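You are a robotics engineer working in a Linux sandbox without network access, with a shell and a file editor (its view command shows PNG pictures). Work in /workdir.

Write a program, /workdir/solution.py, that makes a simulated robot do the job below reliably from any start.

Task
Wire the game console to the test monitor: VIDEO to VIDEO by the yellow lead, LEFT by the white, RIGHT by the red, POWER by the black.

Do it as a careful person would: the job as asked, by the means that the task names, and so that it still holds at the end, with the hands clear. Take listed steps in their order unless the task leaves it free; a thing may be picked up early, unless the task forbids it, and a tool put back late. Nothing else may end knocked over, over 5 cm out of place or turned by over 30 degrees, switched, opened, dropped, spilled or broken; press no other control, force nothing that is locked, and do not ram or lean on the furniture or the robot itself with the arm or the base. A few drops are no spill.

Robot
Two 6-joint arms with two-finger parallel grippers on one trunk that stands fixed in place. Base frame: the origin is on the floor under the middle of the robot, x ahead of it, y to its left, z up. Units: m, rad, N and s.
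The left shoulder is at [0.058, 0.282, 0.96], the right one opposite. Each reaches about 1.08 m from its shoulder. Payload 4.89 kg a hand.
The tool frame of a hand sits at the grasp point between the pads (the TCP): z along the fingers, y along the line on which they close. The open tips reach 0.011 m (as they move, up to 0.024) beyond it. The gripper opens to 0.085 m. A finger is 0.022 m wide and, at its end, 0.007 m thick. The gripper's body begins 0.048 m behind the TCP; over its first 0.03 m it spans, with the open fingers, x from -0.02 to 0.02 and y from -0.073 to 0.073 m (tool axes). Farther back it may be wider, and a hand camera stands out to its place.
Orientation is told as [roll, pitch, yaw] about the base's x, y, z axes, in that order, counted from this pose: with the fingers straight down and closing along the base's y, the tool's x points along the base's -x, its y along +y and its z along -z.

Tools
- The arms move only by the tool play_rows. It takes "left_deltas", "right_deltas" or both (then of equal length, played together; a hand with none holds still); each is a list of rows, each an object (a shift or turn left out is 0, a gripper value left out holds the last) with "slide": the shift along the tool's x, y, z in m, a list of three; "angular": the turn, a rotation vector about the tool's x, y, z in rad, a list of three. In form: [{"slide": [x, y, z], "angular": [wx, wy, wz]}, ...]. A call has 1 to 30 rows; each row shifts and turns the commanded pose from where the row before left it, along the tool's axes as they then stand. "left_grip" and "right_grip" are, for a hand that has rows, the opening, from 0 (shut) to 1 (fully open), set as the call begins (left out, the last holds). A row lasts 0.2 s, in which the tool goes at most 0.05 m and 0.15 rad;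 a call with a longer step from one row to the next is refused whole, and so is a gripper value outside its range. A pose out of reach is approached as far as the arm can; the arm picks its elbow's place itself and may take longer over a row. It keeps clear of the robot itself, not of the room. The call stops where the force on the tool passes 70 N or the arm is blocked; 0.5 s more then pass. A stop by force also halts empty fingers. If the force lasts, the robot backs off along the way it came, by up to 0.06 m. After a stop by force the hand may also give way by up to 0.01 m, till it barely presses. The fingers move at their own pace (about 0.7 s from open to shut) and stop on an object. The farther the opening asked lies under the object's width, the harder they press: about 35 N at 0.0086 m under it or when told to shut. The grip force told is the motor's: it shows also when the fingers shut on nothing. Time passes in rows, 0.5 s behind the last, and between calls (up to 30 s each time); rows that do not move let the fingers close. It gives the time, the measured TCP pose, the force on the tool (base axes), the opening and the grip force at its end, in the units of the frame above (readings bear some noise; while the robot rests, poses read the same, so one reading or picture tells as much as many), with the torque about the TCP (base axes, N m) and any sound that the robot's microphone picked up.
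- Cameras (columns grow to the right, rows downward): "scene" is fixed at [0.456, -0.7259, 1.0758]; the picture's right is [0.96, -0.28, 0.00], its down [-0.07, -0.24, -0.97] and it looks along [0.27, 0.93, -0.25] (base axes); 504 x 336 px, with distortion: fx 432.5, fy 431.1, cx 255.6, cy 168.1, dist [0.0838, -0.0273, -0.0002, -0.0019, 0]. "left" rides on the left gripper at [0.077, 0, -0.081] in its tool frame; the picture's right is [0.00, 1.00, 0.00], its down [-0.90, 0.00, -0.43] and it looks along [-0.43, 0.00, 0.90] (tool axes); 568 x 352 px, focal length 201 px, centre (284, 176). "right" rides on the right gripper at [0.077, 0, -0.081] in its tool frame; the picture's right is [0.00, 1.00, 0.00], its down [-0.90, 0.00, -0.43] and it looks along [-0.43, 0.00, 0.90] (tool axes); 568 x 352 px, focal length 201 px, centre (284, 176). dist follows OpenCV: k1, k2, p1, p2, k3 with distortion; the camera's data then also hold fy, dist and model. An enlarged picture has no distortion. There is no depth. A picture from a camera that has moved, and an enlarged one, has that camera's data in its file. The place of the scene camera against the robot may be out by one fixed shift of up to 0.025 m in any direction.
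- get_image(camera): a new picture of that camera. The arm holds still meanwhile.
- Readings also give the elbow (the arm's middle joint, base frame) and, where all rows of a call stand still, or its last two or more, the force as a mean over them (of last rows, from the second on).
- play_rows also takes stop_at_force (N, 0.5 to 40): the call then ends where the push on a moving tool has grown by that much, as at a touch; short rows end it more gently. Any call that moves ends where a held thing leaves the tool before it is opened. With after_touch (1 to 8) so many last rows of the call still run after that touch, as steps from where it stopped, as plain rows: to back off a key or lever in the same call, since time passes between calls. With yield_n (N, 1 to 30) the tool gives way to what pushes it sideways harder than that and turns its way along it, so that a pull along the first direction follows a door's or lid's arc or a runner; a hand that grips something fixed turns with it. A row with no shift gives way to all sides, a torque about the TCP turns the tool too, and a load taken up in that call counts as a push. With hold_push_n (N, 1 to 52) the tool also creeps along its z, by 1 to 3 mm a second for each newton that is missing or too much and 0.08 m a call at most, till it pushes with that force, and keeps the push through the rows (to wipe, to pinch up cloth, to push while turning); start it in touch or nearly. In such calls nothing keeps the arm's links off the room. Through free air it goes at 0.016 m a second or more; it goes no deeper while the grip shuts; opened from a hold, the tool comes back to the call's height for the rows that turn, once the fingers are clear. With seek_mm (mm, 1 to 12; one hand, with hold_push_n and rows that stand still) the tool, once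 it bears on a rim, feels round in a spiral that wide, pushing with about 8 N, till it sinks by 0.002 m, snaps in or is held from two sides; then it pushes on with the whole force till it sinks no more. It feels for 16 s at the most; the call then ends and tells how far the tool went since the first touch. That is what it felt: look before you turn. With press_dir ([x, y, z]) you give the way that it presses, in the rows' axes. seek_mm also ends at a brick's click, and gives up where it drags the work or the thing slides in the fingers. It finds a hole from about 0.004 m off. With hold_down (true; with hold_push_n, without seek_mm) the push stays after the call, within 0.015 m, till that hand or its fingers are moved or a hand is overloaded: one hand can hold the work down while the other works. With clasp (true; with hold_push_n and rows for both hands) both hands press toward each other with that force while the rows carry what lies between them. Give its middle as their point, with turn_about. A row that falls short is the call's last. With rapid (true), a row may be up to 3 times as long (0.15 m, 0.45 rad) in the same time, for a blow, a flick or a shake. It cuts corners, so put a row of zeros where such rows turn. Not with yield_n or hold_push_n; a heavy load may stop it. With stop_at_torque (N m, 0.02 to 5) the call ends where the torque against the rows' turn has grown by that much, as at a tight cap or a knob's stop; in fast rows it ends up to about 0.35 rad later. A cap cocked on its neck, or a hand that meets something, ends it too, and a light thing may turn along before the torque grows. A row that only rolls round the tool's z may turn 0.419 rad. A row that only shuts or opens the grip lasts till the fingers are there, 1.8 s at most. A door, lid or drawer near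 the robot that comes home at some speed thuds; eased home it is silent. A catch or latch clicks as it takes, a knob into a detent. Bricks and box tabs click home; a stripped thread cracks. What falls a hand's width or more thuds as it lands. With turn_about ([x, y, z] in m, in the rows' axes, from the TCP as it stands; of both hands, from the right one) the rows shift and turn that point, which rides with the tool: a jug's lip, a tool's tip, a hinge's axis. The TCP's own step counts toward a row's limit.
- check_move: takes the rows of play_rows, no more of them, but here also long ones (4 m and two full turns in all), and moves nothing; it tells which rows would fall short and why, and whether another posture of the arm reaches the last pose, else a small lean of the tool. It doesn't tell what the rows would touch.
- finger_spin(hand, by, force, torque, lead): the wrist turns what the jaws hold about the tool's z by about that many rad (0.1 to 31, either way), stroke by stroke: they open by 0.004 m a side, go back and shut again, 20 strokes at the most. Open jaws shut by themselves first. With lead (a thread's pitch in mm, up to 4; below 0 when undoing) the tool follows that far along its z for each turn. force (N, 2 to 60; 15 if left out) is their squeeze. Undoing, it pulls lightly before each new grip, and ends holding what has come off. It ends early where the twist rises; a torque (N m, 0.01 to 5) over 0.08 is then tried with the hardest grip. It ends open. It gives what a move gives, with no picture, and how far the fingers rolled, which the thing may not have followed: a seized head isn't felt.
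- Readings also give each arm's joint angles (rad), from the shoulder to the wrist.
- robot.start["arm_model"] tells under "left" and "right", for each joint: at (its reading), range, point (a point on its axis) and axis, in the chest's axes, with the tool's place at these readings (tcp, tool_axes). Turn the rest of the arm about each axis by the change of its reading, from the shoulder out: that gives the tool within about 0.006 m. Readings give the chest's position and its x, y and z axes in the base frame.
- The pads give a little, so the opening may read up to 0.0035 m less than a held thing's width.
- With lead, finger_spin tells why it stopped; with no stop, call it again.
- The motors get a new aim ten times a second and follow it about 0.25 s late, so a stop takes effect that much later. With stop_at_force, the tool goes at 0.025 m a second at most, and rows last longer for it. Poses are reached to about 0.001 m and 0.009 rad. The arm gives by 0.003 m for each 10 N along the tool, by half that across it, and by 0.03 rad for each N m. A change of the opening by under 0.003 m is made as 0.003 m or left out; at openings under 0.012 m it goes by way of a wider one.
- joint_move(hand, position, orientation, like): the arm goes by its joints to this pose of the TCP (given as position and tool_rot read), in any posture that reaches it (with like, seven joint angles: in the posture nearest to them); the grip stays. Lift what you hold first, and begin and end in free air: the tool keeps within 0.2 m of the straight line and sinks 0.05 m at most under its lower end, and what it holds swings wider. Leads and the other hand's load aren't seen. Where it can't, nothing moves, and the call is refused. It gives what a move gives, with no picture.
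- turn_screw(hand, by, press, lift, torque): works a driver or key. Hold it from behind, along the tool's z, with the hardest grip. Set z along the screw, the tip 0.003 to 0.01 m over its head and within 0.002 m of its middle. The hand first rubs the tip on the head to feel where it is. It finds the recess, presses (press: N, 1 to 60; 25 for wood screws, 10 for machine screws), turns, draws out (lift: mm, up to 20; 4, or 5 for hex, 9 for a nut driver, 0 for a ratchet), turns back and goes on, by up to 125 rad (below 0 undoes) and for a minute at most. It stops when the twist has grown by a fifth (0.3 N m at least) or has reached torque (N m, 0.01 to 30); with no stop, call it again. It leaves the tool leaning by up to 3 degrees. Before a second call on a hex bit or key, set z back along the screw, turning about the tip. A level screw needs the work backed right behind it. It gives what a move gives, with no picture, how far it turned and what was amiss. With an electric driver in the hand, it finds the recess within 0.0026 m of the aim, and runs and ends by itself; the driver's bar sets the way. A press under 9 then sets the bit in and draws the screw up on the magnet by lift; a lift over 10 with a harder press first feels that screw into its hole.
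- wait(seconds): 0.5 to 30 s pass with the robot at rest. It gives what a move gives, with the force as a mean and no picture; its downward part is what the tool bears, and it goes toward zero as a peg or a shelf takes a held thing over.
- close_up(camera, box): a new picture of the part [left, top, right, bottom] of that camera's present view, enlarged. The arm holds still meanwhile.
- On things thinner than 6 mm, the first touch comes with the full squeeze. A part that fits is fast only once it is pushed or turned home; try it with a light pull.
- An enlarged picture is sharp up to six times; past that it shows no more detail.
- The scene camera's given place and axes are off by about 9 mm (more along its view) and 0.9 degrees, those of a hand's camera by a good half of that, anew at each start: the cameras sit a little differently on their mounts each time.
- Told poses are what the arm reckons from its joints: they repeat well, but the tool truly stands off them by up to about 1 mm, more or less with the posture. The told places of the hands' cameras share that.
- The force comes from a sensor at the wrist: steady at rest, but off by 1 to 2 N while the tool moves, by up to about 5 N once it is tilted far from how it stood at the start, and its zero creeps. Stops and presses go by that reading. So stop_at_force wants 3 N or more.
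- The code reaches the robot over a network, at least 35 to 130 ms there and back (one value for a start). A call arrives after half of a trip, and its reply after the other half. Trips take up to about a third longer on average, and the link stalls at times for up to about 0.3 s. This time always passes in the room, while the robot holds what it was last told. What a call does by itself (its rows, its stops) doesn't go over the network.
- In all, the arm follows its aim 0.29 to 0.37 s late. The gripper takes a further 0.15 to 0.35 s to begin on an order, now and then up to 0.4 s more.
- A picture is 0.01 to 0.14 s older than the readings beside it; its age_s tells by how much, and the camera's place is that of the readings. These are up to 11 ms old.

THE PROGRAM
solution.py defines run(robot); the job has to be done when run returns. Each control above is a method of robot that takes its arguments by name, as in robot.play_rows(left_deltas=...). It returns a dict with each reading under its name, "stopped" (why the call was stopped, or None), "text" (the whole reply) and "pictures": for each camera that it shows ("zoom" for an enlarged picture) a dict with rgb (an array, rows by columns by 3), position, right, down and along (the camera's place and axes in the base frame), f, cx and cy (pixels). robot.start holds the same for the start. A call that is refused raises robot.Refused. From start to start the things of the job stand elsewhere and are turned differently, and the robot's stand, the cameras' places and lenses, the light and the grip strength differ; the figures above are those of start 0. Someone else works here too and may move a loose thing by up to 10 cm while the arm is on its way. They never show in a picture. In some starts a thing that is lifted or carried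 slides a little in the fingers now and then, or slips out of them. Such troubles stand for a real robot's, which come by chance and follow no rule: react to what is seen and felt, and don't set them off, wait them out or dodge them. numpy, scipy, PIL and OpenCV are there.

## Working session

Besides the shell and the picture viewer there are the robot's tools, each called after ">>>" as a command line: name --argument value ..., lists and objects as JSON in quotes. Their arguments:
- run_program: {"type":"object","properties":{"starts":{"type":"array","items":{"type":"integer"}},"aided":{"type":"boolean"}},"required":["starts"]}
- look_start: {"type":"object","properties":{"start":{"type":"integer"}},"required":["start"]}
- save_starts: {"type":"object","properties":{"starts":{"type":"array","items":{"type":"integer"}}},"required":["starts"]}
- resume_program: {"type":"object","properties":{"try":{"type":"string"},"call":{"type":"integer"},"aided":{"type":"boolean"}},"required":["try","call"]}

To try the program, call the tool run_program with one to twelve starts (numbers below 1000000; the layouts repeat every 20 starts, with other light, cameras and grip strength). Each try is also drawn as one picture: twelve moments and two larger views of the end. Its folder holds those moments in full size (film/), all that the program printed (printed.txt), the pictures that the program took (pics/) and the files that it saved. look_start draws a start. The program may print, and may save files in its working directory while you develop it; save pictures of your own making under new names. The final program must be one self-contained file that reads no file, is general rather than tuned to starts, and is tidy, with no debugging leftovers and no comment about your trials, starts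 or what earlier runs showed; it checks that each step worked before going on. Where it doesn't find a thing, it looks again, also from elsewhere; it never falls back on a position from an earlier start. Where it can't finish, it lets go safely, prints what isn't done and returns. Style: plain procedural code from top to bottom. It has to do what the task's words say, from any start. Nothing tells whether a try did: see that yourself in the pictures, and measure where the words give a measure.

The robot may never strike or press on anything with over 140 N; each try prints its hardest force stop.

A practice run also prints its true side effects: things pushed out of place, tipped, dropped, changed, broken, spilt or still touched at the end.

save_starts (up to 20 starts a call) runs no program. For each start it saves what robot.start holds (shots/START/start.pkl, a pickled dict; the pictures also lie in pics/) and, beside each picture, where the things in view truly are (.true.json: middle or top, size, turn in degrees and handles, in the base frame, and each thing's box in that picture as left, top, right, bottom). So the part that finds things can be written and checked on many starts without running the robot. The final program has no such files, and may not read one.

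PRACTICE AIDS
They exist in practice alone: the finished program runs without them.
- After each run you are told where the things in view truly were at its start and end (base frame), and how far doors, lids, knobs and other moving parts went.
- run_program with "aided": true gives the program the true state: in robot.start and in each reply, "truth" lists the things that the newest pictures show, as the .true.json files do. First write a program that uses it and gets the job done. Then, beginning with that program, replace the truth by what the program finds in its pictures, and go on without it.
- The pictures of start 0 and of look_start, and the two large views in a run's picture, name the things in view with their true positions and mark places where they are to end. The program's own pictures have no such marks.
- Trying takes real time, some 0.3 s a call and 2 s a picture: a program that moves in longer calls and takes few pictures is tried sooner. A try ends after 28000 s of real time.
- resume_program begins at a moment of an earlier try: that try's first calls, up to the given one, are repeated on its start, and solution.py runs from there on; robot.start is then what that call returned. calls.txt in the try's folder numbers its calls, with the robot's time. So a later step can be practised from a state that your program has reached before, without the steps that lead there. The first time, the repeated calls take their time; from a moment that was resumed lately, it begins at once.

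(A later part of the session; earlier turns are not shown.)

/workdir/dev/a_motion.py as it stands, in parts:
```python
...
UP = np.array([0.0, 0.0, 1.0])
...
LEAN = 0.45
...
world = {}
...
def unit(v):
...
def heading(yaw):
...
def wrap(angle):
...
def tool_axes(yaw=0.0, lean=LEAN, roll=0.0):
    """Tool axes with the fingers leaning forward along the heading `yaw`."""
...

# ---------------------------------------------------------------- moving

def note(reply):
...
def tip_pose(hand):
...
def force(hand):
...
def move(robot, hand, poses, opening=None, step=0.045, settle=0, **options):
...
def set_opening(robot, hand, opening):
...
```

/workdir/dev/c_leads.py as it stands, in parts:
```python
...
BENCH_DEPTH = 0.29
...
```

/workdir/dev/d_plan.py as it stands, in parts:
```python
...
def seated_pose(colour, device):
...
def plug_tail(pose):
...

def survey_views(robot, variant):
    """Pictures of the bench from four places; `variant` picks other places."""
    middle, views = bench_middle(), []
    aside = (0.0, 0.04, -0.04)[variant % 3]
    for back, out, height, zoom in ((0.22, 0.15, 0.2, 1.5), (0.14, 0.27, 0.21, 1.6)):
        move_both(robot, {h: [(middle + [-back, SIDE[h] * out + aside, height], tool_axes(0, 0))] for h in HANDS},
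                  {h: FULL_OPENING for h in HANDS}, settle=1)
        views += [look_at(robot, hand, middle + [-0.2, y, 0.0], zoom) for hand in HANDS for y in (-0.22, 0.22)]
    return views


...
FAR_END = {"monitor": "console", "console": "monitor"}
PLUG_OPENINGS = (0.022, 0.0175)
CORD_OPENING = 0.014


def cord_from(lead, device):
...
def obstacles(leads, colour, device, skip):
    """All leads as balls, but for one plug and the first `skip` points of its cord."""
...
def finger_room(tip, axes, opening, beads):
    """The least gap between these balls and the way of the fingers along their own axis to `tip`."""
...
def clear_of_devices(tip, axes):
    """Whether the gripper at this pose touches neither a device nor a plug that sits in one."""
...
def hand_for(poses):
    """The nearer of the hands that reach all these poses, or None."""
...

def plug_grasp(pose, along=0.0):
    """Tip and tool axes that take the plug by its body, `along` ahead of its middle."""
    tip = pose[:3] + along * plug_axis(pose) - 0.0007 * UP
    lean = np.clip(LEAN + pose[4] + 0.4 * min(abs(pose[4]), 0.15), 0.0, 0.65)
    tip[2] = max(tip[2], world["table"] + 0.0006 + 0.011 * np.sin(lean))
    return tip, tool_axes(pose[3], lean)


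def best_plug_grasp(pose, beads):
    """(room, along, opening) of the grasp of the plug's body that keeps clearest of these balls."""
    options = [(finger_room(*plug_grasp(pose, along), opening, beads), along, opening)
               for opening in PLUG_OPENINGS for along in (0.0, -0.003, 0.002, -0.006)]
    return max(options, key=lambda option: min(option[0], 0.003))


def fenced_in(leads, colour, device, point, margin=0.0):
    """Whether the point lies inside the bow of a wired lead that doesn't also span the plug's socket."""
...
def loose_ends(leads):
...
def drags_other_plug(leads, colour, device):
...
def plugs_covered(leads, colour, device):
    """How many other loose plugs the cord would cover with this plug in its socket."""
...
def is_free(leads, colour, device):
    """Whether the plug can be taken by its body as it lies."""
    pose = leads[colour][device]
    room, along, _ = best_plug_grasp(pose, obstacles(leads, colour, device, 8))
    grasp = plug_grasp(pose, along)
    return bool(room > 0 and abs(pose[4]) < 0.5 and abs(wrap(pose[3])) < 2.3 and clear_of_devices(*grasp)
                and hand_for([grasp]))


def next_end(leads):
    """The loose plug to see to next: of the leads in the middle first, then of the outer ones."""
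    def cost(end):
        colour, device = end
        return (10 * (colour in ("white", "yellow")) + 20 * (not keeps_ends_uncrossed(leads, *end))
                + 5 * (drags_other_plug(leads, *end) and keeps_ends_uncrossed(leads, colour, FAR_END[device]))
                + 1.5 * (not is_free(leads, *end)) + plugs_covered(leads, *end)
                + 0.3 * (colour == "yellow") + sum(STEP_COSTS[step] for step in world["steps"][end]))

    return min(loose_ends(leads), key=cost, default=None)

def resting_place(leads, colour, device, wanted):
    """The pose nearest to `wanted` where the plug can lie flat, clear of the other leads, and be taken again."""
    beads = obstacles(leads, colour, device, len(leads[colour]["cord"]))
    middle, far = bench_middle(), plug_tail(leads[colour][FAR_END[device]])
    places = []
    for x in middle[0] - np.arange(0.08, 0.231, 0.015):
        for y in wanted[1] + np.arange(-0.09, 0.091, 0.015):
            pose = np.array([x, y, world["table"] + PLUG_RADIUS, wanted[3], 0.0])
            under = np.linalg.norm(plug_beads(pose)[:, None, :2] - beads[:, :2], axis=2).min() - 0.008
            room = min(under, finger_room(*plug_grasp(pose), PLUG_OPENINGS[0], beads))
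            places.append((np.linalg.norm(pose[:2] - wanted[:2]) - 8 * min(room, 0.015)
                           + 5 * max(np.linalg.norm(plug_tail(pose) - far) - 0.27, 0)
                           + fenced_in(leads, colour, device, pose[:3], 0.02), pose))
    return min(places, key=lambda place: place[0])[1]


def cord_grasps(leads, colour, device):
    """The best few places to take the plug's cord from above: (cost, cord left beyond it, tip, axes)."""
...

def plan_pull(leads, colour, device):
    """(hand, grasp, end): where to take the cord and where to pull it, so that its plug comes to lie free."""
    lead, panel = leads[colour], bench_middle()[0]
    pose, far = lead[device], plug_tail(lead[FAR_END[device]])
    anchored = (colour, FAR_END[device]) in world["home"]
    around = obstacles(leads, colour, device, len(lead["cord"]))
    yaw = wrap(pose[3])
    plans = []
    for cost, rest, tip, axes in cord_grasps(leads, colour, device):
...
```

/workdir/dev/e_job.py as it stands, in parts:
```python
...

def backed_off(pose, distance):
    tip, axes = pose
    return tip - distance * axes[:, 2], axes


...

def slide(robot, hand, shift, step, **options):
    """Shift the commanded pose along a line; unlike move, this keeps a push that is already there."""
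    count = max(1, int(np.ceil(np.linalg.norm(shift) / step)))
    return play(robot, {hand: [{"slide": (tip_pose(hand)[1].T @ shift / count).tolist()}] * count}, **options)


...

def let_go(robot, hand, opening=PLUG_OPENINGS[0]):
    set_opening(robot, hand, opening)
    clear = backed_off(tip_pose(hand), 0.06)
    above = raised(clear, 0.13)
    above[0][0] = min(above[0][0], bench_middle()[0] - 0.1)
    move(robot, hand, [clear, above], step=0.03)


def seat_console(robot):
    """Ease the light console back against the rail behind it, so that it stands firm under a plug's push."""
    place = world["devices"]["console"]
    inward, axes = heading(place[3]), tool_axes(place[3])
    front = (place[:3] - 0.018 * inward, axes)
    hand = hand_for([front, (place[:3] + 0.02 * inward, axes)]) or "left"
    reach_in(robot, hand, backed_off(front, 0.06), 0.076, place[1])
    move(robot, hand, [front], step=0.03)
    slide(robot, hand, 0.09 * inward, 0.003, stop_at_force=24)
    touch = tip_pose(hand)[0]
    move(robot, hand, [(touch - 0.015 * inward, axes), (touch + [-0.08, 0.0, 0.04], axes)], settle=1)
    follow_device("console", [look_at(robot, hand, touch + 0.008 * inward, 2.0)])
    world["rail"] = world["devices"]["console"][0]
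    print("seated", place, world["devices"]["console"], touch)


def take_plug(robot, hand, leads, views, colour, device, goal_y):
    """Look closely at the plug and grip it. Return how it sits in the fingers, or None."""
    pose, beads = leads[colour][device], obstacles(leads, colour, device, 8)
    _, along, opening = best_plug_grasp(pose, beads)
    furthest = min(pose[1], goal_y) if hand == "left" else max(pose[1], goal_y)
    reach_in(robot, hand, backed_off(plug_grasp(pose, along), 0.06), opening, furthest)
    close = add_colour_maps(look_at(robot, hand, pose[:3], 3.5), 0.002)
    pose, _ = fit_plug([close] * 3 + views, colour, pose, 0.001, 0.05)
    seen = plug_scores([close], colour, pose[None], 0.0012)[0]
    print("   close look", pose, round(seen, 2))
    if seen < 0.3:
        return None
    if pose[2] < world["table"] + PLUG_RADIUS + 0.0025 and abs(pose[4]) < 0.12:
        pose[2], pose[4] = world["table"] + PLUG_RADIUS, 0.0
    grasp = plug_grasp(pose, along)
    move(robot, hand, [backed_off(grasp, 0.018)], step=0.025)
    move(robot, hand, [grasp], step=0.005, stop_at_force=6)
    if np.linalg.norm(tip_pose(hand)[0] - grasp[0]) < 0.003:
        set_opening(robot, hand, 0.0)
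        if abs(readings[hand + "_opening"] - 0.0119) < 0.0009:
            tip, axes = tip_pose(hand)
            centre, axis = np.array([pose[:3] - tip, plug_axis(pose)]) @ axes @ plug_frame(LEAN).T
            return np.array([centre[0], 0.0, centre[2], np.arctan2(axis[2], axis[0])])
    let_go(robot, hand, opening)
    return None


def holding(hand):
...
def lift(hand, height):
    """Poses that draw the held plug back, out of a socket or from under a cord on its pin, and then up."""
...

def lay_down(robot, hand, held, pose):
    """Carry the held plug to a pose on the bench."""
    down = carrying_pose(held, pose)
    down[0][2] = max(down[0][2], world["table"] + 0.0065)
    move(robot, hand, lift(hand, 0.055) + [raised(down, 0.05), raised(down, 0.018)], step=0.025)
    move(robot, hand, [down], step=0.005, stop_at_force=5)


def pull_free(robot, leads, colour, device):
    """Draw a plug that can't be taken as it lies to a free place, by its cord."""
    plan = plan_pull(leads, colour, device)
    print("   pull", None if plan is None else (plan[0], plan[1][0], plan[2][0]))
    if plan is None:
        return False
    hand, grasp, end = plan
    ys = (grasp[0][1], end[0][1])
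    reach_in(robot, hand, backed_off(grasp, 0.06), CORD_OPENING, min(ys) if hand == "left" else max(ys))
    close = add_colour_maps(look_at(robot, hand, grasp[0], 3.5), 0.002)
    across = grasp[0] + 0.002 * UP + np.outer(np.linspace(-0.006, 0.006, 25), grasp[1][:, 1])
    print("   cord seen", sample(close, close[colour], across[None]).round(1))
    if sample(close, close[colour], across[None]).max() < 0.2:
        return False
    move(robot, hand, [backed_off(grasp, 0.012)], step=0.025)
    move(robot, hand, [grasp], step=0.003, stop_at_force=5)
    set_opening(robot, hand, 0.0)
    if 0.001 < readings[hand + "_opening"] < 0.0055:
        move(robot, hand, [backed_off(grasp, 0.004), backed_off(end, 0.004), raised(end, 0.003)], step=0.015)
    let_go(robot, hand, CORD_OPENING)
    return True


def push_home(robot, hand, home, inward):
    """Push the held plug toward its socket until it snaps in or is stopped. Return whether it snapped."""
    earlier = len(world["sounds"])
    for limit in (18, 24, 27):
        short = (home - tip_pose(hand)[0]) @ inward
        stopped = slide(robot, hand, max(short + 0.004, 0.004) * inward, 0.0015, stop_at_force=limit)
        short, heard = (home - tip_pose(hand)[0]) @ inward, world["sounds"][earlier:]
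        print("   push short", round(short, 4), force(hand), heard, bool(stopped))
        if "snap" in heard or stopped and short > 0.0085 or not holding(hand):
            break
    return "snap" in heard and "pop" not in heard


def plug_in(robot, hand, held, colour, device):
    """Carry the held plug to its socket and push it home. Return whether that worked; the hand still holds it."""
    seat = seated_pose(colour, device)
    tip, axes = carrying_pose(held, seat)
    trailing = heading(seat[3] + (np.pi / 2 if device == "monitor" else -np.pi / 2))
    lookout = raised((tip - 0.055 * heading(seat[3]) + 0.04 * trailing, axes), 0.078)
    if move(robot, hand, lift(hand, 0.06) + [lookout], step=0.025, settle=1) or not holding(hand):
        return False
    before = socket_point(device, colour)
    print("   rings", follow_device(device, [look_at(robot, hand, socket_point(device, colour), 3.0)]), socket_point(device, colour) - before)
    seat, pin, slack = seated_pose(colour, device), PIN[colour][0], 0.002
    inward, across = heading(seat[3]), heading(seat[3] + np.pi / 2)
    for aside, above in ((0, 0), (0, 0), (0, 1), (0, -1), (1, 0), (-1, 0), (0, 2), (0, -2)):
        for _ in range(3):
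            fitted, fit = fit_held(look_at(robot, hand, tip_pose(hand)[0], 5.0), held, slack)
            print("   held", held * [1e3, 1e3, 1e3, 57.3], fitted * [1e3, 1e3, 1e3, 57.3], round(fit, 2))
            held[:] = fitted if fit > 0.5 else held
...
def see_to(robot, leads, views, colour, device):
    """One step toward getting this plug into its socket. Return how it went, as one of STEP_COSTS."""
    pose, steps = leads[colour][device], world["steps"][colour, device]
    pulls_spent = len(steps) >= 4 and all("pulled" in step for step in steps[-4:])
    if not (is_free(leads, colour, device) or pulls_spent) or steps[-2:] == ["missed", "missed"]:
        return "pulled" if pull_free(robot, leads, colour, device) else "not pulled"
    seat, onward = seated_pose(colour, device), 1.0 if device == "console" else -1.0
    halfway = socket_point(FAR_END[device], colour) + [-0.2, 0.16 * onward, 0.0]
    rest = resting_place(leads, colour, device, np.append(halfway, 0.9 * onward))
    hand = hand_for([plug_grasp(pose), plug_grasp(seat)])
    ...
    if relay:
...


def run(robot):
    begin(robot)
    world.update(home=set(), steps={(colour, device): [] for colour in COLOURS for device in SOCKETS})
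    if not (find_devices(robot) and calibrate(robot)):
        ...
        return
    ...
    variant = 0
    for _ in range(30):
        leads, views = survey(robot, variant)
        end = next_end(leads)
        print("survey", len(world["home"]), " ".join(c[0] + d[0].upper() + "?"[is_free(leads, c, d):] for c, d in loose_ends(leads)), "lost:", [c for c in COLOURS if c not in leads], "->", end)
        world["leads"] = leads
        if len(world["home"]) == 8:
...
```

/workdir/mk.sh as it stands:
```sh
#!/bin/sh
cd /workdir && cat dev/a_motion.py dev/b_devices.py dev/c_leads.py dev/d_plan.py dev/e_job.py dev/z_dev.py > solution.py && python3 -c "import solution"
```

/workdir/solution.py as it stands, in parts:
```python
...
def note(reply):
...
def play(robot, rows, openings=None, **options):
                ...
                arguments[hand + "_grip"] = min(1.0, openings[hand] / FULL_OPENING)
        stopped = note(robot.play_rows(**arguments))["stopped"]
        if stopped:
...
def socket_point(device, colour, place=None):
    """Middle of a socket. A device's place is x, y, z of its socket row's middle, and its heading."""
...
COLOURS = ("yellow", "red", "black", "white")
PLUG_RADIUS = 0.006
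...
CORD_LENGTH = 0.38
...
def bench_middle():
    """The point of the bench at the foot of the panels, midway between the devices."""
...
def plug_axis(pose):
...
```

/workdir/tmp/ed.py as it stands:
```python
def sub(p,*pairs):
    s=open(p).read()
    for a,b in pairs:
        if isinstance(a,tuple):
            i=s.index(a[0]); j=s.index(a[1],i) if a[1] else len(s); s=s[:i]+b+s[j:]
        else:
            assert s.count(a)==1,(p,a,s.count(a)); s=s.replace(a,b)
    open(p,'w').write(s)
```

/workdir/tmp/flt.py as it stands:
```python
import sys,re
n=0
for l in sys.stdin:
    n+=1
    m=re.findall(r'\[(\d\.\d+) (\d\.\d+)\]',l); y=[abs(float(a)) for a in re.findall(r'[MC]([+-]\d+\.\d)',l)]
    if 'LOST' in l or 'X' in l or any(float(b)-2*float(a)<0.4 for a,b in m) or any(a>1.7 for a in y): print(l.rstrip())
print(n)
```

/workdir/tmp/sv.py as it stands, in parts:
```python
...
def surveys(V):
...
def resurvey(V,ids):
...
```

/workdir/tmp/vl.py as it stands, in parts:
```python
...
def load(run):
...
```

```bash
cd /workdir && cat > tmp/p5.py <<'EOF'
import sys; sys.path.insert(0,'tmp')
from ed import sub
sub('dev/a_motion.py',
('''# ---------------------------------------------------------------- moving
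''','''def tool_yaw(axes):
    return np.arctan2(-axes[0, 1], axes[1, 1])


# ---------------------------------------------------------------- moving
'''))
sub('dev/d_plan.py',
(("def plug_grasp(", "def best_plug_grasp"), '''def half_turns(pose):
    """By how many half turns the plug lies against the hand that takes it: 0 unless it faces away from the devices."""
    return round(pose[3] / np.pi) if abs(pose[3]) > WIDEST_YAW else 0


def plug_grasp(pose, along=0.0, reversed_by=None):
    """Tip and tool axes that take the plug by its body, `along` ahead of its middle; upright if it lies reversed."""
    reversed_by = half_turns(pose) if reversed_by is None else reversed_by
    lean = 0.0 if reversed_by else np.clip(LEAN + pose[4] + 0.4 * min(abs(pose[4]), 0.15), 0.0, 0.65)
    tip = pose[:3] + along * plug_axis(pose) - (0.005 if reversed_by else 0.0007) * UP
    tip[2] = max(tip[2], world["table"] + 0.0006 + 0.011 * np.sin(lean))
    return tip, tool_axes(pose[3] - np.pi * reversed_by, lean)


'''),
('''CORD_OPENING = 0.014
''','''CORD_OPENING = 0.014
WIDEST_YAW = 2.1
'''),
('''    return bool(room > 0 and abs(pose[4]) < 0.5 and abs(wrap(pose[3])) < 2.3 and clear_of_devices(*grasp)
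                and hand_for([grasp]))
''','''    return bool(room > 0 and abs(pose[4]) < 0.5 and pose[0] > bench_middle()[0] - BENCH_DEPTH - 0.01
                and clear_of_devices(*grasp) and clear_of_devices(*backed_off(grasp, 0.06)) and hand_for([grasp]))
'''),
('''                + 1.5 * (not is_free(leads, *end)) + plugs_covered(leads, *end)
''','''                + 1.5 * (not is_free(leads, *end)) + plugs_covered(leads, *end)
                + 3 * abs(half_turns(leads[colour][FAR_END[device]]))
'''),
('''def resting_place(leads, colour, device, wanted):
    """The pose nearest to `wanted` where the plug can lie flat, clear of the other leads, and be taken again."""
''','''def resting_place(leads, colour, device, wanted):
    """The pose nearest to `wanted` where the plug can lie flat, clear of the other leads, and be taken again."""
'''),
(("def plan_pull(", None), '''def pull_ends(tip, axes, beads):
    """(end, way, cost) of straight pulls from this grasp; the cost grows with their length and with what they brush."""
    for way in np.arange(-np.pi, np.pi, np.pi / 8):
        cost = 0.0
        for step in range(1, 14):
            end = tip + 0.01 * step * heading(way)
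            cost += 0.01 + 7 * max(0.002 - finger_room(end, axes, 0.004, beads), 0)
            if step > 2 and step % 2 and end[0] < bench_middle()[0] - 0.075:
                yield end, way, cost


def plan_pull(leads, colour, device):
    """(hand, grasp, end): where to take the cord and where to pull it, so that its plug comes to lie free."""
    lead, panel = leads[colour], bench_middle()[0]
    pose, far = lead[device], plug_tail(lead[FAR_END[device]])
    anchored = (colour, FAR_END[device]) in world["home"]
    around = obstacles(leads, colour, device, len(lead["cord"]))
    yaw, plans = pose[3], []
    for grasp_cost, rest, tip, axes in cord_grasps(leads, colour, device):
        widest = np.interp(CORD_LENGTH - rest, [0.06, 0.15], [1.2, 0.0])
        for end, way, pull_cost in pull_ends(tip, axes, around):
            if anchored and np.linalg.norm(end - far) > max(0.8 * rest, np.linalg.norm(tip - far)):
                continue
            slant = (1 + np.cos(way - yaw)) * (0.02 + 0.3 * (CORD_LENGTH - rest))
            overhang = max(panel - lead["cord"][:, 0].min() + tip[0] - end[0] - 0.3, 0) * (not anchored)
            for turn in np.unique(np.clip([0.0, -0.5, 0.5, -yaw], -widest, widest)):
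                spin = Rotation.from_euler("z", turn).as_matrix()
                moved = np.append(end + spin @ (pose[:3] - tip), [yaw + turn, 0.0])
                moved[2] = world["table"] + PLUG_RADIUS
                if 0.06 < panel - moved[0] < 0.23:
                    room = finger_room(*plug_grasp(moved), PLUG_OPENINGS[0], around)
                    total = (grasp_cost + pull_cost + slant + 1.5 * overhang - 10 * min(room, 0.016)
                             + 0.04 * abs(turn) + 0.1 * max(abs(yaw + turn) - 0.9, 0)
                             + 0.06 * fenced_in(leads, colour, device, moved[:3], 0.015))
                    plans.append((total, (tip, axes), (end, spin @ axes)))
    for _, grasp, end in sorted(plans, key=lambda plan: plan[0])[:60]:
        hand = hand_for([grasp, end]) if clear_of_devices(*end) else None
        if hand:
            return hand, grasp, end
    return None


'''))
sub('dev/e_job.py',
(("def backed_off(", "def slide("), '''SNAG_FORCE = 5


'''),
(("def let_go(", "def seat_console"), '''def let_go(robot, hand, opening=PLUG_OPENINGS[0]):
    """Open the fingers and rise. Where a wired cord has caught on them, give it slack, turn and rise again."""
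    set_opening(robot, hand, opening)
    clear = backed_off(tip_pose(hand), 0.06)
    for yaw in (0.0, 0.9, -0.9, 1.6, -1.6):
        above = raised(clear, 0.21)
        above[0][0] = min(above[0][0], bench_middle()[0] - 0.11)
        if not move(robot, hand, [clear, above], step=0.03, stop_at_force=SNAG_FORCE):
            return
        print("   caught", tip_pose(hand)[0], force(hand))
        slack = tip_pose(hand)[0] + 0.08 * unit(force(hand))
        slack[0] = min(slack[0], bench_middle()[0] - 0.11)
        clear = raised((slack, tool_axes(yaw, 0.0)), 0.04)
        move(robot, hand, [clear], step=0.02, stop_at_force=SNAG_FORCE)
        clear = backed_off(tip_pose(hand), 0.02)
    world["caught"] = True


'''),
('''    pose, beads = leads[colour][device], obstacles(leads, colour, device, 8)
    _, along, opening = best_plug_grasp(pose, beads)
''','''    pose, beads = leads[colour][device], obstacles(leads, colour, device, 8)
    (_, along, opening), reversed_by = best_plug_grasp(pose, beads), half_turns(pose)
'''),
('''    grasp = plug_grasp(pose, along)
    move(robot, hand, [backed_off(grasp, 0.018)], step=0.025)
''','''    grasp = plug_grasp(pose, along, reversed_by)
    move(robot, hand, [backed_off(grasp, 0.018)], step=0.025)
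'''),
(("def lay_down(", "def pull_free"), '''def draw_along(robot, hand, poses, step):
    """Move with a lead in the fingers; where it snags, stop and give it slack. Return whether the way was free."""
    start = tip_pose(hand)[0]
    if not move(robot, hand, poses, step=step, stop_at_force=SNAG_FORCE):
        return True
    tip, axes = tip_pose(hand)
    print("   snag", tip, force(hand))
    back = (start - tip) * [1, 1, 0]
    move(robot, hand, [(tip + min(np.linalg.norm(back), 0.03) * unit(back), axes)], step=step, stop_at_force=SNAG_FORCE)
    return False


def lay_down(robot, hand, down):
    """Carry the held plug to this tool pose on the bench, or as far as its cord allows. Return whether it got there."""
    clear, above = lift(hand, 0.055)
    over = raised(down, 0.05)
    halfway = ((above[0] + over[0]) / 2, tool_axes((tool_yaw(above[1]) + tool_yaw(over[1])) / 2, tool_lean(over[1])))
    arrived = draw_along(robot, hand, [clear, above, halfway, over], 0.025)
    if holding(hand):
        place = down if arrived else tip_pose(hand)
        move(robot, hand, [raised(place, down[0][2] - world["table"] + 0.001)], step=0.005, stop_at_force=SNAG_FORCE)
    return arrived


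'''),
('''        move(robot, hand, [backed_off(grasp, 0.004), backed_off(end, 0.004), raised(end, 0.003)], step=0.015)
''','''        draw_along(robot, hand, [backed_off(grasp, 0.004), backed_off(end, 0.004)], 0.008)
        move(robot, hand, [raised(tip_pose(hand), 0.003)], step=0.004, stop_at_force=3)
'''),
(("    earlier = len(world", "def plug_in"), '''    earlier, limit = len(world["sounds"]), 18
    for _ in range(6):
        short = (home - tip_pose(hand)[0]) @ inward
        stopped = slide(robot, hand, max(short + 0.004, 0.004) * inward, 0.0015, stop_at_force=limit)
        short, heard = (home - tip_pose(hand)[0]) @ inward, world["sounds"][earlier:]
        print("   push short", round(short, 4), force(hand), heard, bool(stopped))
        limit += 4.5 * bool(stopped)
        if "snap" in heard or stopped and short > 0.0085 or limit > 27 or not holding(hand):
            break
    return "snap" in heard and "pop" not in heard


'''),
('''    if move(robot, hand, lift(hand, 0.06) + [lookout], step=0.025, settle=1) or not holding(hand):
        return False
''','''    if not draw_along(robot, hand, lift(hand, 0.06) + [lookout], 0.025) or not holding(hand):
        return False
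'''),
(("    seat, onward = seated_pose", "def run("), '''    seat, onward, reversed_by = seated_pose(colour, device), 1.0 if device == "console" else -1.0, half_turns(pose)
    halfway = socket_point(FAR_END[device], colour) + [-0.2, 0.16 * onward, 0.0]
    yaw = np.clip(0.9 * onward, np.pi * reversed_by - 2.0, np.pi * reversed_by + 2.0)
    rest = resting_place(leads, colour, device, np.append(halfway, yaw))
    hand = None if reversed_by else hand_for([plug_grasp(pose), plug_grasp(seat)])
    relay = hand is None or drags_other_plug(leads, colour, device) and onward * (rest[1] - pose[1]) > 0.04
    if relay:
        hand = hand_for([plug_grasp(pose), plug_grasp(rest, 0.0, reversed_by)])
    print("  ", "relay" if relay else "direct", hand, pose, rest)
    held = take_plug(robot, hand, leads, views, colour, device, (rest if relay else seat)[1]) if hand else None
    if held is None:
        return "missed"
    moved = lay_down(robot, hand, plug_grasp(rest, 0.0, reversed_by)) if relay else plug_in(robot, hand, held, colour, device)
    if moved and not relay:
        world["home"].add((colour, device))
    elif not relay and holding(hand):
        lay_down(robot, hand, plug_grasp(resting_place(leads, colour, device, seat - [0.19, 0, 0, 0, 0])))
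    let_go(robot, hand)
    return "moved" if moved else "missed"


'''),
("world.update(home=set(), steps=","world.update(home=set(), caught=False, steps="),
('''    for _ in range(30):
        leads, views''','''    for _ in range(30):
        if world["caught"]:
            print("Not done: a cord is caught on the fingers, so the arms stay where they are.")
            break
        leads, views'''))
sub('dev/a_motion.py',
('''def tool_yaw(axes):
    return np.arctan2(-axes[0, 1], axes[1, 1])
''','''def tool_yaw(axes):
    return np.arctan2(-axes[0, 1], axes[1, 1])


def tool_lean(axes):
    return np.arccos(np.clip(-axes[2, 2], -1, 1))


def backed_off(pose, distance):
    """The tool pose (tip, axes) drawn back along its fingers."""
    tip, axes = pose
    return tip - distance * axes[:, 2], axes


def raised(pose, height):
    """The tool pose with its tip at this height over the bench."""
    return np.append(pose[0][:2], world["table"] + height), pose[1]
'''))
EOF
python3 tmp/p5.py && ./mk.sh && python3 -m pyflakes solution.py; cat > tmp/t14.py <<'EOF'
import sys; sys.path.insert(0,'tmp')
from sv import *
import io, contextlib
for arg in sys.argv[1:]:
    run,_,ks=arg.partition(':')
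    V=load(run); S=surveys(V)
    for k in (eval(ks) if ks else range(len(S))):
        t=time.time()
        with contextlib.redirect_stdout(io.StringIO()): leads,views=resurvey(V,S[k])
        e=next_end(leads)
        print(run[-7:],k,[c[0] for c in COLOURS if c not in leads]," ".join(c[0] + d[0].upper() + "?"[is_free(leads, c, d):] for c, d in loose_ends(leads)),e,e and leads[e[0]][e[1]],round(time.time()-t,1))
        if e and not is_free(leads,*e):
            t=time.time(); p=plan_pull(leads,*e); print('   ',p and (p[0],p[1][0],p[2][0],round(tool_yaw(p[1][1]),2),round(tool_yaw(p[2][1]),2)),round(time.time()-t,1))
EOF
python3 tmp/t14.py runs/010_start105:"range(7,12)" runs/010_start110:"(8,)" runs/009_start18:"range(9,15)"
```

```text
tart105 7 [] yC? yM? ('yellow', 'console') [ 0.7049 -0.2382  0.7472 -0.7922 -0.0873] 3.8
    ('right', array([ 0.5696, -0.0911,  0.7412]), array([ 0.4796, -0.0911,  0.7412]), np.float64(0.34), np.float64(0.34)) 0.3
tart105 8 [] yC yM ('yellow', 'console') [ 0.6297 -0.2643  0.7484 -1.924  -0.1572] 2.7
tart105 9 [] yC yM ('yellow', 'monitor') [ 0.4634 -0.1391  0.7478  4.3848  0.0432] 1.9
tart105 10 [] yC? ('yellow', 'console') [ 0.5756 -0.0868  0.7474 -3.282  -0.0332] 1.6
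    ('right', array([ 0.6371, -0.0915,  0.7419]), array([ 0.6583, -0.1127,  0.7419]), np.float64(0.24), np.float64(0.74)) 0.2
tart105 11 [] yC ('yellow', 'console') [ 0.5636 -0.0838  0.7474 -2.9079 -0.0057] 1.5
tart110 8 [] wC wM? ('white', 'monitor') [0.6211 0.1965 0.7531 0.2631 0.2456] 2.3
    ('left', array([0.5833, 0.1865, 0.741 ]), array([0.5621, 0.2077, 0.741 ]), np.float64(0.19), np.float64(0.19)) 0.6
start18 9 [] wC? wM? ('white', 'monitor') [ 0.6195  0.0671  0.7496 -0.4115 -0.1591] 2.5
    ('left', array([0.5717, 0.0867, 0.7463]), array([0.5717, 0.1367, 0.7463]), np.float64(-0.27), np.float64(0.14)) 0.6
start18 10 [] wC? wM? ('white', 'monitor') [ 0.6195  0.067   0.7496 -0.4153 -0.1965] 2.7
    ('left', array([0.5717, 0.0859, 0.7453]), array([0.5717, 0.1359, 0.7453]), np.float64(-0.26), np.float64(0.16)) 0.6
start18 11 [] wC? wM? ('white', 'monitor') [ 0.6194  0.067   0.7495 -0.4084 -0.1924] 2.5
    ('left', array([0.5718, 0.0868, 0.7461]), array([0.5718, 0.1368, 0.7461]), np.float64(-0.27), np.float64(0.14)) 0.6
start18 12 [] wC? wM? ('white', 'monitor') [ 0.6194  0.0673  0.7498 -0.4113 -0.1798] 2.6
    ('left', array([0.5764, 0.0851, 0.7477]), array([0.5764, 0.1351, 0.7477]), np.float64(-0.27), np.float64(0.14)) 0.6
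start18 13 [] wC? wM? ('white', 'monitor') [ 0.6195  0.0672  0.7497 -0.411  -0.1783] 2.5
    ('left', array([0.5764, 0.0848, 0.7469]), array([0.5764, 0.1348, 0.7469]), np.float64(-0.29), np.float64(0.12)) 0.6
start18 14 [] wC? wM? ('white', 'monitor') [ 0.6198  0.0671  0.7498 -0.4033 -0.2032] 2.8
    ('left', array([0.5767, 0.0846, 0.7479]), array([0.5767, 0.1346, 0.7479]), np.float64(-0.32), np.float64(0.18)) 0.6
python3.13: No module named pyflakes
```

```bash
cd /workdir && cat > tmp/p6.py <<'EOF'
import sys; sys.path.insert(0,'tmp')
from ed import sub
sub('dev/d_plan.py',
('''    """(hand, grasp, end): where to take the cord and where to pull it, so that its plug comes to lie free."""''',
 '''    """(cost, hand, grasp, end): where to take the cord and where to pull it, so that its plug comes to lie free."""'''),
('''    for _, grasp, end in sorted(plans, key=lambda plan: plan[0])[:60]:''','''    for total, grasp, end in sorted(plans, key=lambda plan: plan[0])[:60]:'''),
('''            return hand, grasp, end
''','''            return total, hand, grasp, end
'''))
sub('dev/e_job.py',
(('''    plan = plan_pull(leads, colour, device)''','''    ys = (grasp'''),
'''    ends = [end for end in loose_ends(leads) if end[0] == colour and (end[1] == device or not is_free(leads, *end))]
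    plans = [plan for plan in (plan_pull(leads, *end) for end in ends) if plan]
    if not plans:
        return False
    _, hand, grasp, end = min(plans, key=lambda plan: plan[0])
    print("   pull", hand, grasp[0], end[0], round(tool_yaw(grasp[1]), 2), round(tool_yaw(end[1]), 2))
'''),
('''"""Draw a plug that can't be taken as it lies to a free place, by its cord."""''','''"""Draw a plug that can't be taken as it lies, or the lead's other such plug, to a free place by its cord."""'''))
EOF
python3 tmp/p6.py; cat > tmp/mkres.py <<'EOF'
# python3 tmp/mkres.py RUN survey_no [rounds]: build solution.py to resume just before that survey
import sys,base64,pickle,subprocess,re; sys.path.insert(0,'tmp')
from sv import *
run,k=sys.argv[1],int(sys.argv[2]); V=load(run); S=surveys(V); w=V[S[k][0]][2]
w={a:b for a,b in w.items() if a not in('leads',)}; w['sounds']=''
lines=open(run+'/calls.log').read().splitlines()
n=[l for l in lines if f' v={S[k][0]} ' in l and 'survey_views' in l and 'play_rows' in l][0]
print('call',int(n.split()[0])-1)
subprocess.run('./mk.sh')
s=open('solution.py').read()
if len(sys.argv)>3: s=re.sub(r'for _ in range\((30|40)\):\n        if world',f'for _ in range({sys.argv[3]}):\n        if world',s)
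s+=f'''
import base64 as _b
_saved=_pickle.loads(_b.b64decode({base64.b64encode(pickle.dumps(w))!r}))
def begin(robot):
    world["sounds"]=""; note(robot.start)
def find_devices(robot):
    world.update(_saved); return True
def calibrate(robot): return True
_seat=seat_console; _n=[0]
def seat_console(robot):
    _n[0]+=1
    if _n[0]>1: _seat(robot)
'''
open('solution.py','w').write(s)
EOF
sed -i 's/p and (p\[0\],p\[1\]\[0\],p\[2\]\[0\],round(tool_yaw(p\[1\]\[1\]),2),round(tool_yaw(p\[2\]\[1\]),2))/p and (round(p[0],2),p[1],p[2][0],p[3][0],round(tool_yaw(p[2][1]),2),round(tool_yaw(p[3][1]),2))/' tmp/t14.py
python3 tmp/mkres.py runs/010_start105 10; sed -n '1,3p' runs/010_start105/calls.txt; grep -n "v=135 " runs/010_start105/calls.log | cut -c1-120; sed -n '268,276p' runs/010_start105/calls.txt | cut -c1-150
```

```text
call 275
1 1.9 s play_rows
2 2.0 s close_up
3 2.2 s close_up
272:272 t=324.0 v=135 play_rows slide<push_home<plug_in<see_to {'stop_at_force': 18, 'right_deltas': 17} | right [0.734,
273:273 t=324.9 v=135 play_rows slide<plug_in<see_to {'right_deltas': 1} | right [0.734, -0.1345, 0.7731] [0.0, -0.436, 
274:274 t=327.1 v=135 play_rows set_opening<let_go<see_to {'right_deltas': 3, 'right_grip': 0.259} | right [0.734, -0.13
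275:275 t=328.8 v=135 play_rows let_go<see_to {'right_deltas': 5} | right [0.651, -0.1341, 0.8707] [0.002, -0.44, -0.002
276:276 t=330.6 v=135 play_rows move_both<survey_views<survey {'left_deltas': 5, 'left_grip': 1.0, 'right_deltas': 5, 'r
277:277 t=None v=135 close_up look_at<survey_views<survey {}
268 317.8 s play_rows
269 317.9 s close_up
270 319.5 s play_rows
271 319.5 s close_up
272 324.0 s play_rows
273 324.9 s play_rows
274 327.1 s play_rows
275 328.8 s play_rows
276 330.6 s play_rows
```

```bash
cd /workdir
ls runs/010_start105/.. | tail -2
```

```text
010_start109
010_start110
```

>>> resume_program --try "010_start105" --call 275

```text
start 105: the program ran to its end; ended at 992 s after 473 calls; force stops 0; side effects: none; picture: runs/011_start105/film.png
truly, at the start (base frame, m): white lead middle [0.559, 0.269, 0.743]; white plug middle [0.681, 0.279, 0.746], turned -101.0 degrees; white plug middle [0.663, 0.215, 0.746], turned -101.0 degrees; black lead middle [0.536, 0.126, 0.743]; black plug middle [0.656, 0.133, 0.746], turned -102.0 degrees; black plug middle [0.637, 0.069, 0.746], turned -102.0 degrees; red lead middle [0.538, -0.079, 0.744]; red plug middle [0.654, -0.031, 0.746], turned -80.0 degrees; red plug middle [0.651, -0.094, 0.746], turned -80.0 degrees; yellow lead middle [0.561, -0.164, 0.744]; yellow plug middle [0.675, -0.158, 0.746], turned -106.0 degrees; yellow plug middle [0.67, -0.221, 0.746], turned -102.0 degrees; test monitor middle [0.815, -0.135, 0.847], turned -90.0 degrees; yellow arcade button middle [0.535, 0.494, 0.755], turned -90.0 degrees; blue arcade button middle [0.597, 0.494, 0.755], turned -90.0 degrees; contact rubber middle [0.689, -0.454, 0.756], turned -90.0 degrees
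truly, at the end (base frame, m): white lead middle [0.632, 0.007, 0.757]; white plug middle [0.739, 0.103, 0.774], turned -90.0 degrees; white plug middle [0.739, -0.091, 0.774], turned -90.0 degrees; black lead middle [0.639, 0.07, 0.757]; black plug middle [0.736, 0.191, 0.774], turned -88.0 degrees; black plug middle [0.736, -0.047, 0.774], turned -91.0 degrees; red lead middle [0.639, -0.058, 0.758]; red plug middle [0.739, 0.059, 0.774], turned -90.0 degrees; red plug middle [0.739, -0.179, 0.774], turned -90.0 degrees; yellow lead middle [0.593, -0.083, 0.757]; yellow plug middle [0.738, -0.135, 0.774], turned 90.0 degrees; yellow plug middle [0.543, 0.031, 0.75], turned 1.0 degrees; contact rubber middle [0.689, -0.454, 0.756], turned -90.0 degrees; direction key middle [0.6, -0.56, 0.746], turned -70.0 degrees; contact rubber middle [0.689, -0.53, 0.756], turned -90.0 degrees; ribbed rest middle [0.72, -0.492, 0.747], turned -90.0 degrees
0. 0. 0. 0. 0. 0. 0. 0. 0. 0. 0. 0. 0. 0. 0. 0. 0. 0. 0. 0. 0. 0. 0. 0.]]
      doubt -0.08 
survey 7 yC? lost: [] -> ('yellow', 'console')
   pull left [0.5035 0.0226 0.7412] [ 0.515  -0.0051  0.7412] -1.03 -2.23
   cord seen [[0. 0. 0. 0. 0. 0. 0. 0. 0. 0. 0. 0. 0. 0. 0. 0. 0. 0. 0. 0. 0. 0. 0. 0. 0.]]
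      doubt 0.01 
survey 7 yC? lost: [] -> ('yellow', 'console')
   pull left [0.5215 0.0487 0.7508] [0.5427 0.0275 0.7508] -0.39 -1.59
   cord seen [[0.9 0.  0.  0.  0.  0.  0.  0.  0.  0.  0.  0.  0.  0.  0.  0.  0.  0.  0.  0.  0.  0.  0.  0.  0. ]]
      doubt -0.04 
survey 7 yC? lost: [] -> ('yellow', 'console')
   pull left [0.4954 0.0336 0.7412] [0.5166 0.0124 0.7412] -1.48 -2.68
   cord seen [[0. 0. 0. 0. 0. 0. 0. 0. 0. 0. 0. 0. 0. 0. 0. 0. 0. 0. 0. 0. 0. 0. 0. 0. 0.]]
      doubt -0.01 
survey 7 yC? lost: [] -> ('yellow', 'console')
   relay left [ 0.5256  0.0265  0.7515  7.9672 -0.3315] [0.535  0.0411 0.7467 7.4248 0.    ]
   close look [ 0.5255  0.0264  0.7518  7.9661 -0.3382] 1.0
      doubt -0.02 
survey 7 yC? lost: [] -> ('yellow', 'console')
   pull left [0.545  0.0374 0.7429] [ 0.5259 -0.0088  0.7429] 1.37 0.44
   cord seen [[0.  0.  0.  0.  0.  0.  0.  0.  0.  0.4 0.9 1.  1.  1.  1.  1.  1.  1.  1.  1.  1.  1.  1.  1.  1. ]]
      doubt 0.04 
survey 7 yC? lost: [] -> ('yellow', 'console')
   pull left [0.5288 0.0255 0.7521] [ 0.5174 -0.0022  0.7521] -0.85 -2.05
   cord seen [[0. 0. 0. 0. 0. 0. 0. 0. 0. 0. 0. 0. 0. 0. 0. 0. 0. 0. 0. 0. 0. 0. 0. 0. 0.]]
      doubt -0.1 
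survey 7 yC? lost: [] -> ('yellow', 'console')
   pull left [0.53   0.0244 0.7749] [ 0.5185 -0.0033  0.7749] -0.83 -2.03
   cord seen [[0. 0. 0. 0. 0. 0. 0. 0. 0. 0. 0. 0. 0. 0. 0. 0. 0. 0. 0. 0. 0. 0. 0. 0. 0.]]
      doubt -0.01 
survey 7 yC? lost: [] -> ('yellow', 'console')
   pull left [0.5362 0.0603 0.7483] [0.5362 0.0303 0.7483] 0.18 -1.02
   cord seen [[0. 0. 0. 0. 0. 0. 0. 0. 0. 0. 0. 0. 0. 0. 0. 0. 0. 0. 0. 0. 0. 0. 0. 0. 0.]]
      doubt -0.05 
survey 7 yC? lost: [] -> ('yellow', 'console')
   relay left [ 0.5484  0.0431  0.7508  7.9224 -0.2949] [0.535  0.0256 0.7467 7.4248 0.    ]
   close look [ 0.5484  0.043   0.7509  7.9232 -0.3042] 1.0
      doubt -0.01 
survey 7 yC? lost: [] -> ('yellow', 'console')
   pull left [0.5422 0.0309 0.7433] [0.5422 0.0009 0.7433] -1.37 -2.44
   cord seen [[1.  1.  1.  1.  1.  1.  1.  1.  1.  1.  1.  1.  1.  1.  1.  1.  1.  1.  1.  0.5 0.  0.  0.  0.  0. ]]
Not done: the yellow lead isn't plugged into the console.
real 1117 cpu 85
```

```bash
cd /workdir && grep -v "doubt\|^ *0\.\|cord seen" runs/011_start105/printed.txt | cut -c1-170 | head -50; python3 tmp/sv.py runs/011_start105 1 2 3 4 5 6 7 8 >/dev/null
```

```text
survey 7 yC? lost: [] -> ('yellow', 'console')
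   pull right [ 0.634  -0.092   0.7424] [ 0.6552 -0.1133  0.7424] 0.16 0.66
survey 7 yC? lost: [] -> ('yellow', 'console')
   pull right [ 0.6566 -0.1091  0.7412] [ 0.6681 -0.1368  0.7412] 0.64 1.14
survey 7 yC? lost: [] -> ('yellow', 'console')
   pull right [ 0.6724 -0.1138  0.7412] [ 0.6724 -0.1438  0.7412] -1.23 -0.23
survey 7 yC lost: [] -> ('yellow', 'console')
   relay right [ 0.6384 -0.2023  0.7466 -2.4083  0.0208] [ 0.5349  0.0258  0.7467 -1.1416  0.    ]
   close look [ 0.6386 -0.2026  0.7463 -2.4008  0.0096] 0.92
survey 7 yC? lost: [] -> ('yellow', 'console')
   pull left [0.5377 0.0327 0.7489] [0.5654 0.0442 0.7489] 0.19 -0.61
survey 7 yC? lost: [] -> ('yellow', 'console')
   pull left [ 0.5298 -0.0055  0.7699] [0.5086 0.0157 0.7699] -0.4 -1.6
survey 7 yC? lost: [] -> ('yellow', 'console')
   pull left [ 0.5264 -0.0059  0.7717] [0.5051 0.0153 0.7717] -0.64 -1.84
survey 7 yC? lost: [] -> ('yellow', 'console')
   pull left [ 0.5267 -0.0015  0.7645] [0.5152 0.0262 0.7645] -0.68 -1.88
survey 7 yC? lost: [] -> ('yellow', 'console')
   relay left [ 0.5297  0.0209  0.7501  9.7573 -0.2838] [0.5347 0.0259 0.7467 7.4248 0.    ]
   close look [ 0.5299  0.0208  0.75    9.7513 -0.2839] 1.0
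survey 7 yC? lost: [] -> ('yellow', 'console')
   pull left [0.5295 0.0503 0.7616] [0.541  0.0225 0.7616] -0.02 -1.22
survey 7 yC? lost: [] -> ('yellow', 'console')
   pull left [0.545  0.032  0.7434] [0.5335 0.0043 0.7434] -0.87 0.06
survey 7 yC? lost: [] -> ('yellow', 'console')
   pull left [0.5435 0.0353 0.7427] [0.532  0.0076 0.7427] -0.85 0.15
survey 7 yC? lost: [] -> ('yellow', 'console')
   pull left [0.5387 0.0418 0.7445] [0.5272 0.0141 0.7445] -1.03 0.1
survey 7 yC? lost: [] -> ('yellow', 'console')
   relay left [ 0.5464  0.0317  0.7505 -4.0923 -0.2996] [ 0.5347  0.0259  0.7467 -1.1416  0.    ]
   close look [ 0.5466  0.0314  0.7506 -4.0897 -0.3007] 1.0
survey 7 yC? lost: [] -> ('yellow', 'console')
   pull left [0.5422 0.0362 0.7418] [0.5536 0.0085 0.7418] 0.2 -0.6
survey 7 yC? lost: [] -> ('yellow', 'console')
   pull left [0.5303 0.0305 0.7445] [0.5418 0.0028 0.7445] 0.46 -0.41
survey 7 yC? lost: [] -> ('yellow', 'console')
   pull left [0.5298 0.0001 0.7605] [0.5086 0.0213 0.7605] -0.58 -1.78
survey 7 yC? lost: [] -> ('yellow', 'console')
   pull left [0.5172 0.0276 0.7422] [0.5385 0.0488 0.7422] 0.9 -0.17
survey 7 yC? lost: [] -> ('yellow', 'console')
   relay left [ 0.5261  0.0242  0.7483  9.8288 -0.0621] [0.5202 0.0257 0.7467 7.4248 0.    ]
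   close look [ 0.526   0.0239  0.7482  9.8191 -0.059 ] 0.95
survey 7 yC? lost: [] -> ('yellow', 'console')
   pull left [0.4967 0.0252 0.7412] [ 0.5082 -0.0026  0.7412] -1.2 -2.4
survey 7 yC? lost: [] -> ('yellow', 'console')
   pull left [0.5035 0.0226 0.7412] [ 0.515  -0.0051  0.7412] -1.03 -2.23
survey 7 yC? lost: [] -> ('yellow', 'console')
   pull left [0.5215 0.0487 0.7508] [0.5427 0.0275 0.7508] -0.39 -1.59
survey 7 yC? lost: [] -> ('yellow', 'console')
   pull left [0.4954 0.0336 0.7412] [0.5166 0.0124 0.7412] -1.48 -2.68
```

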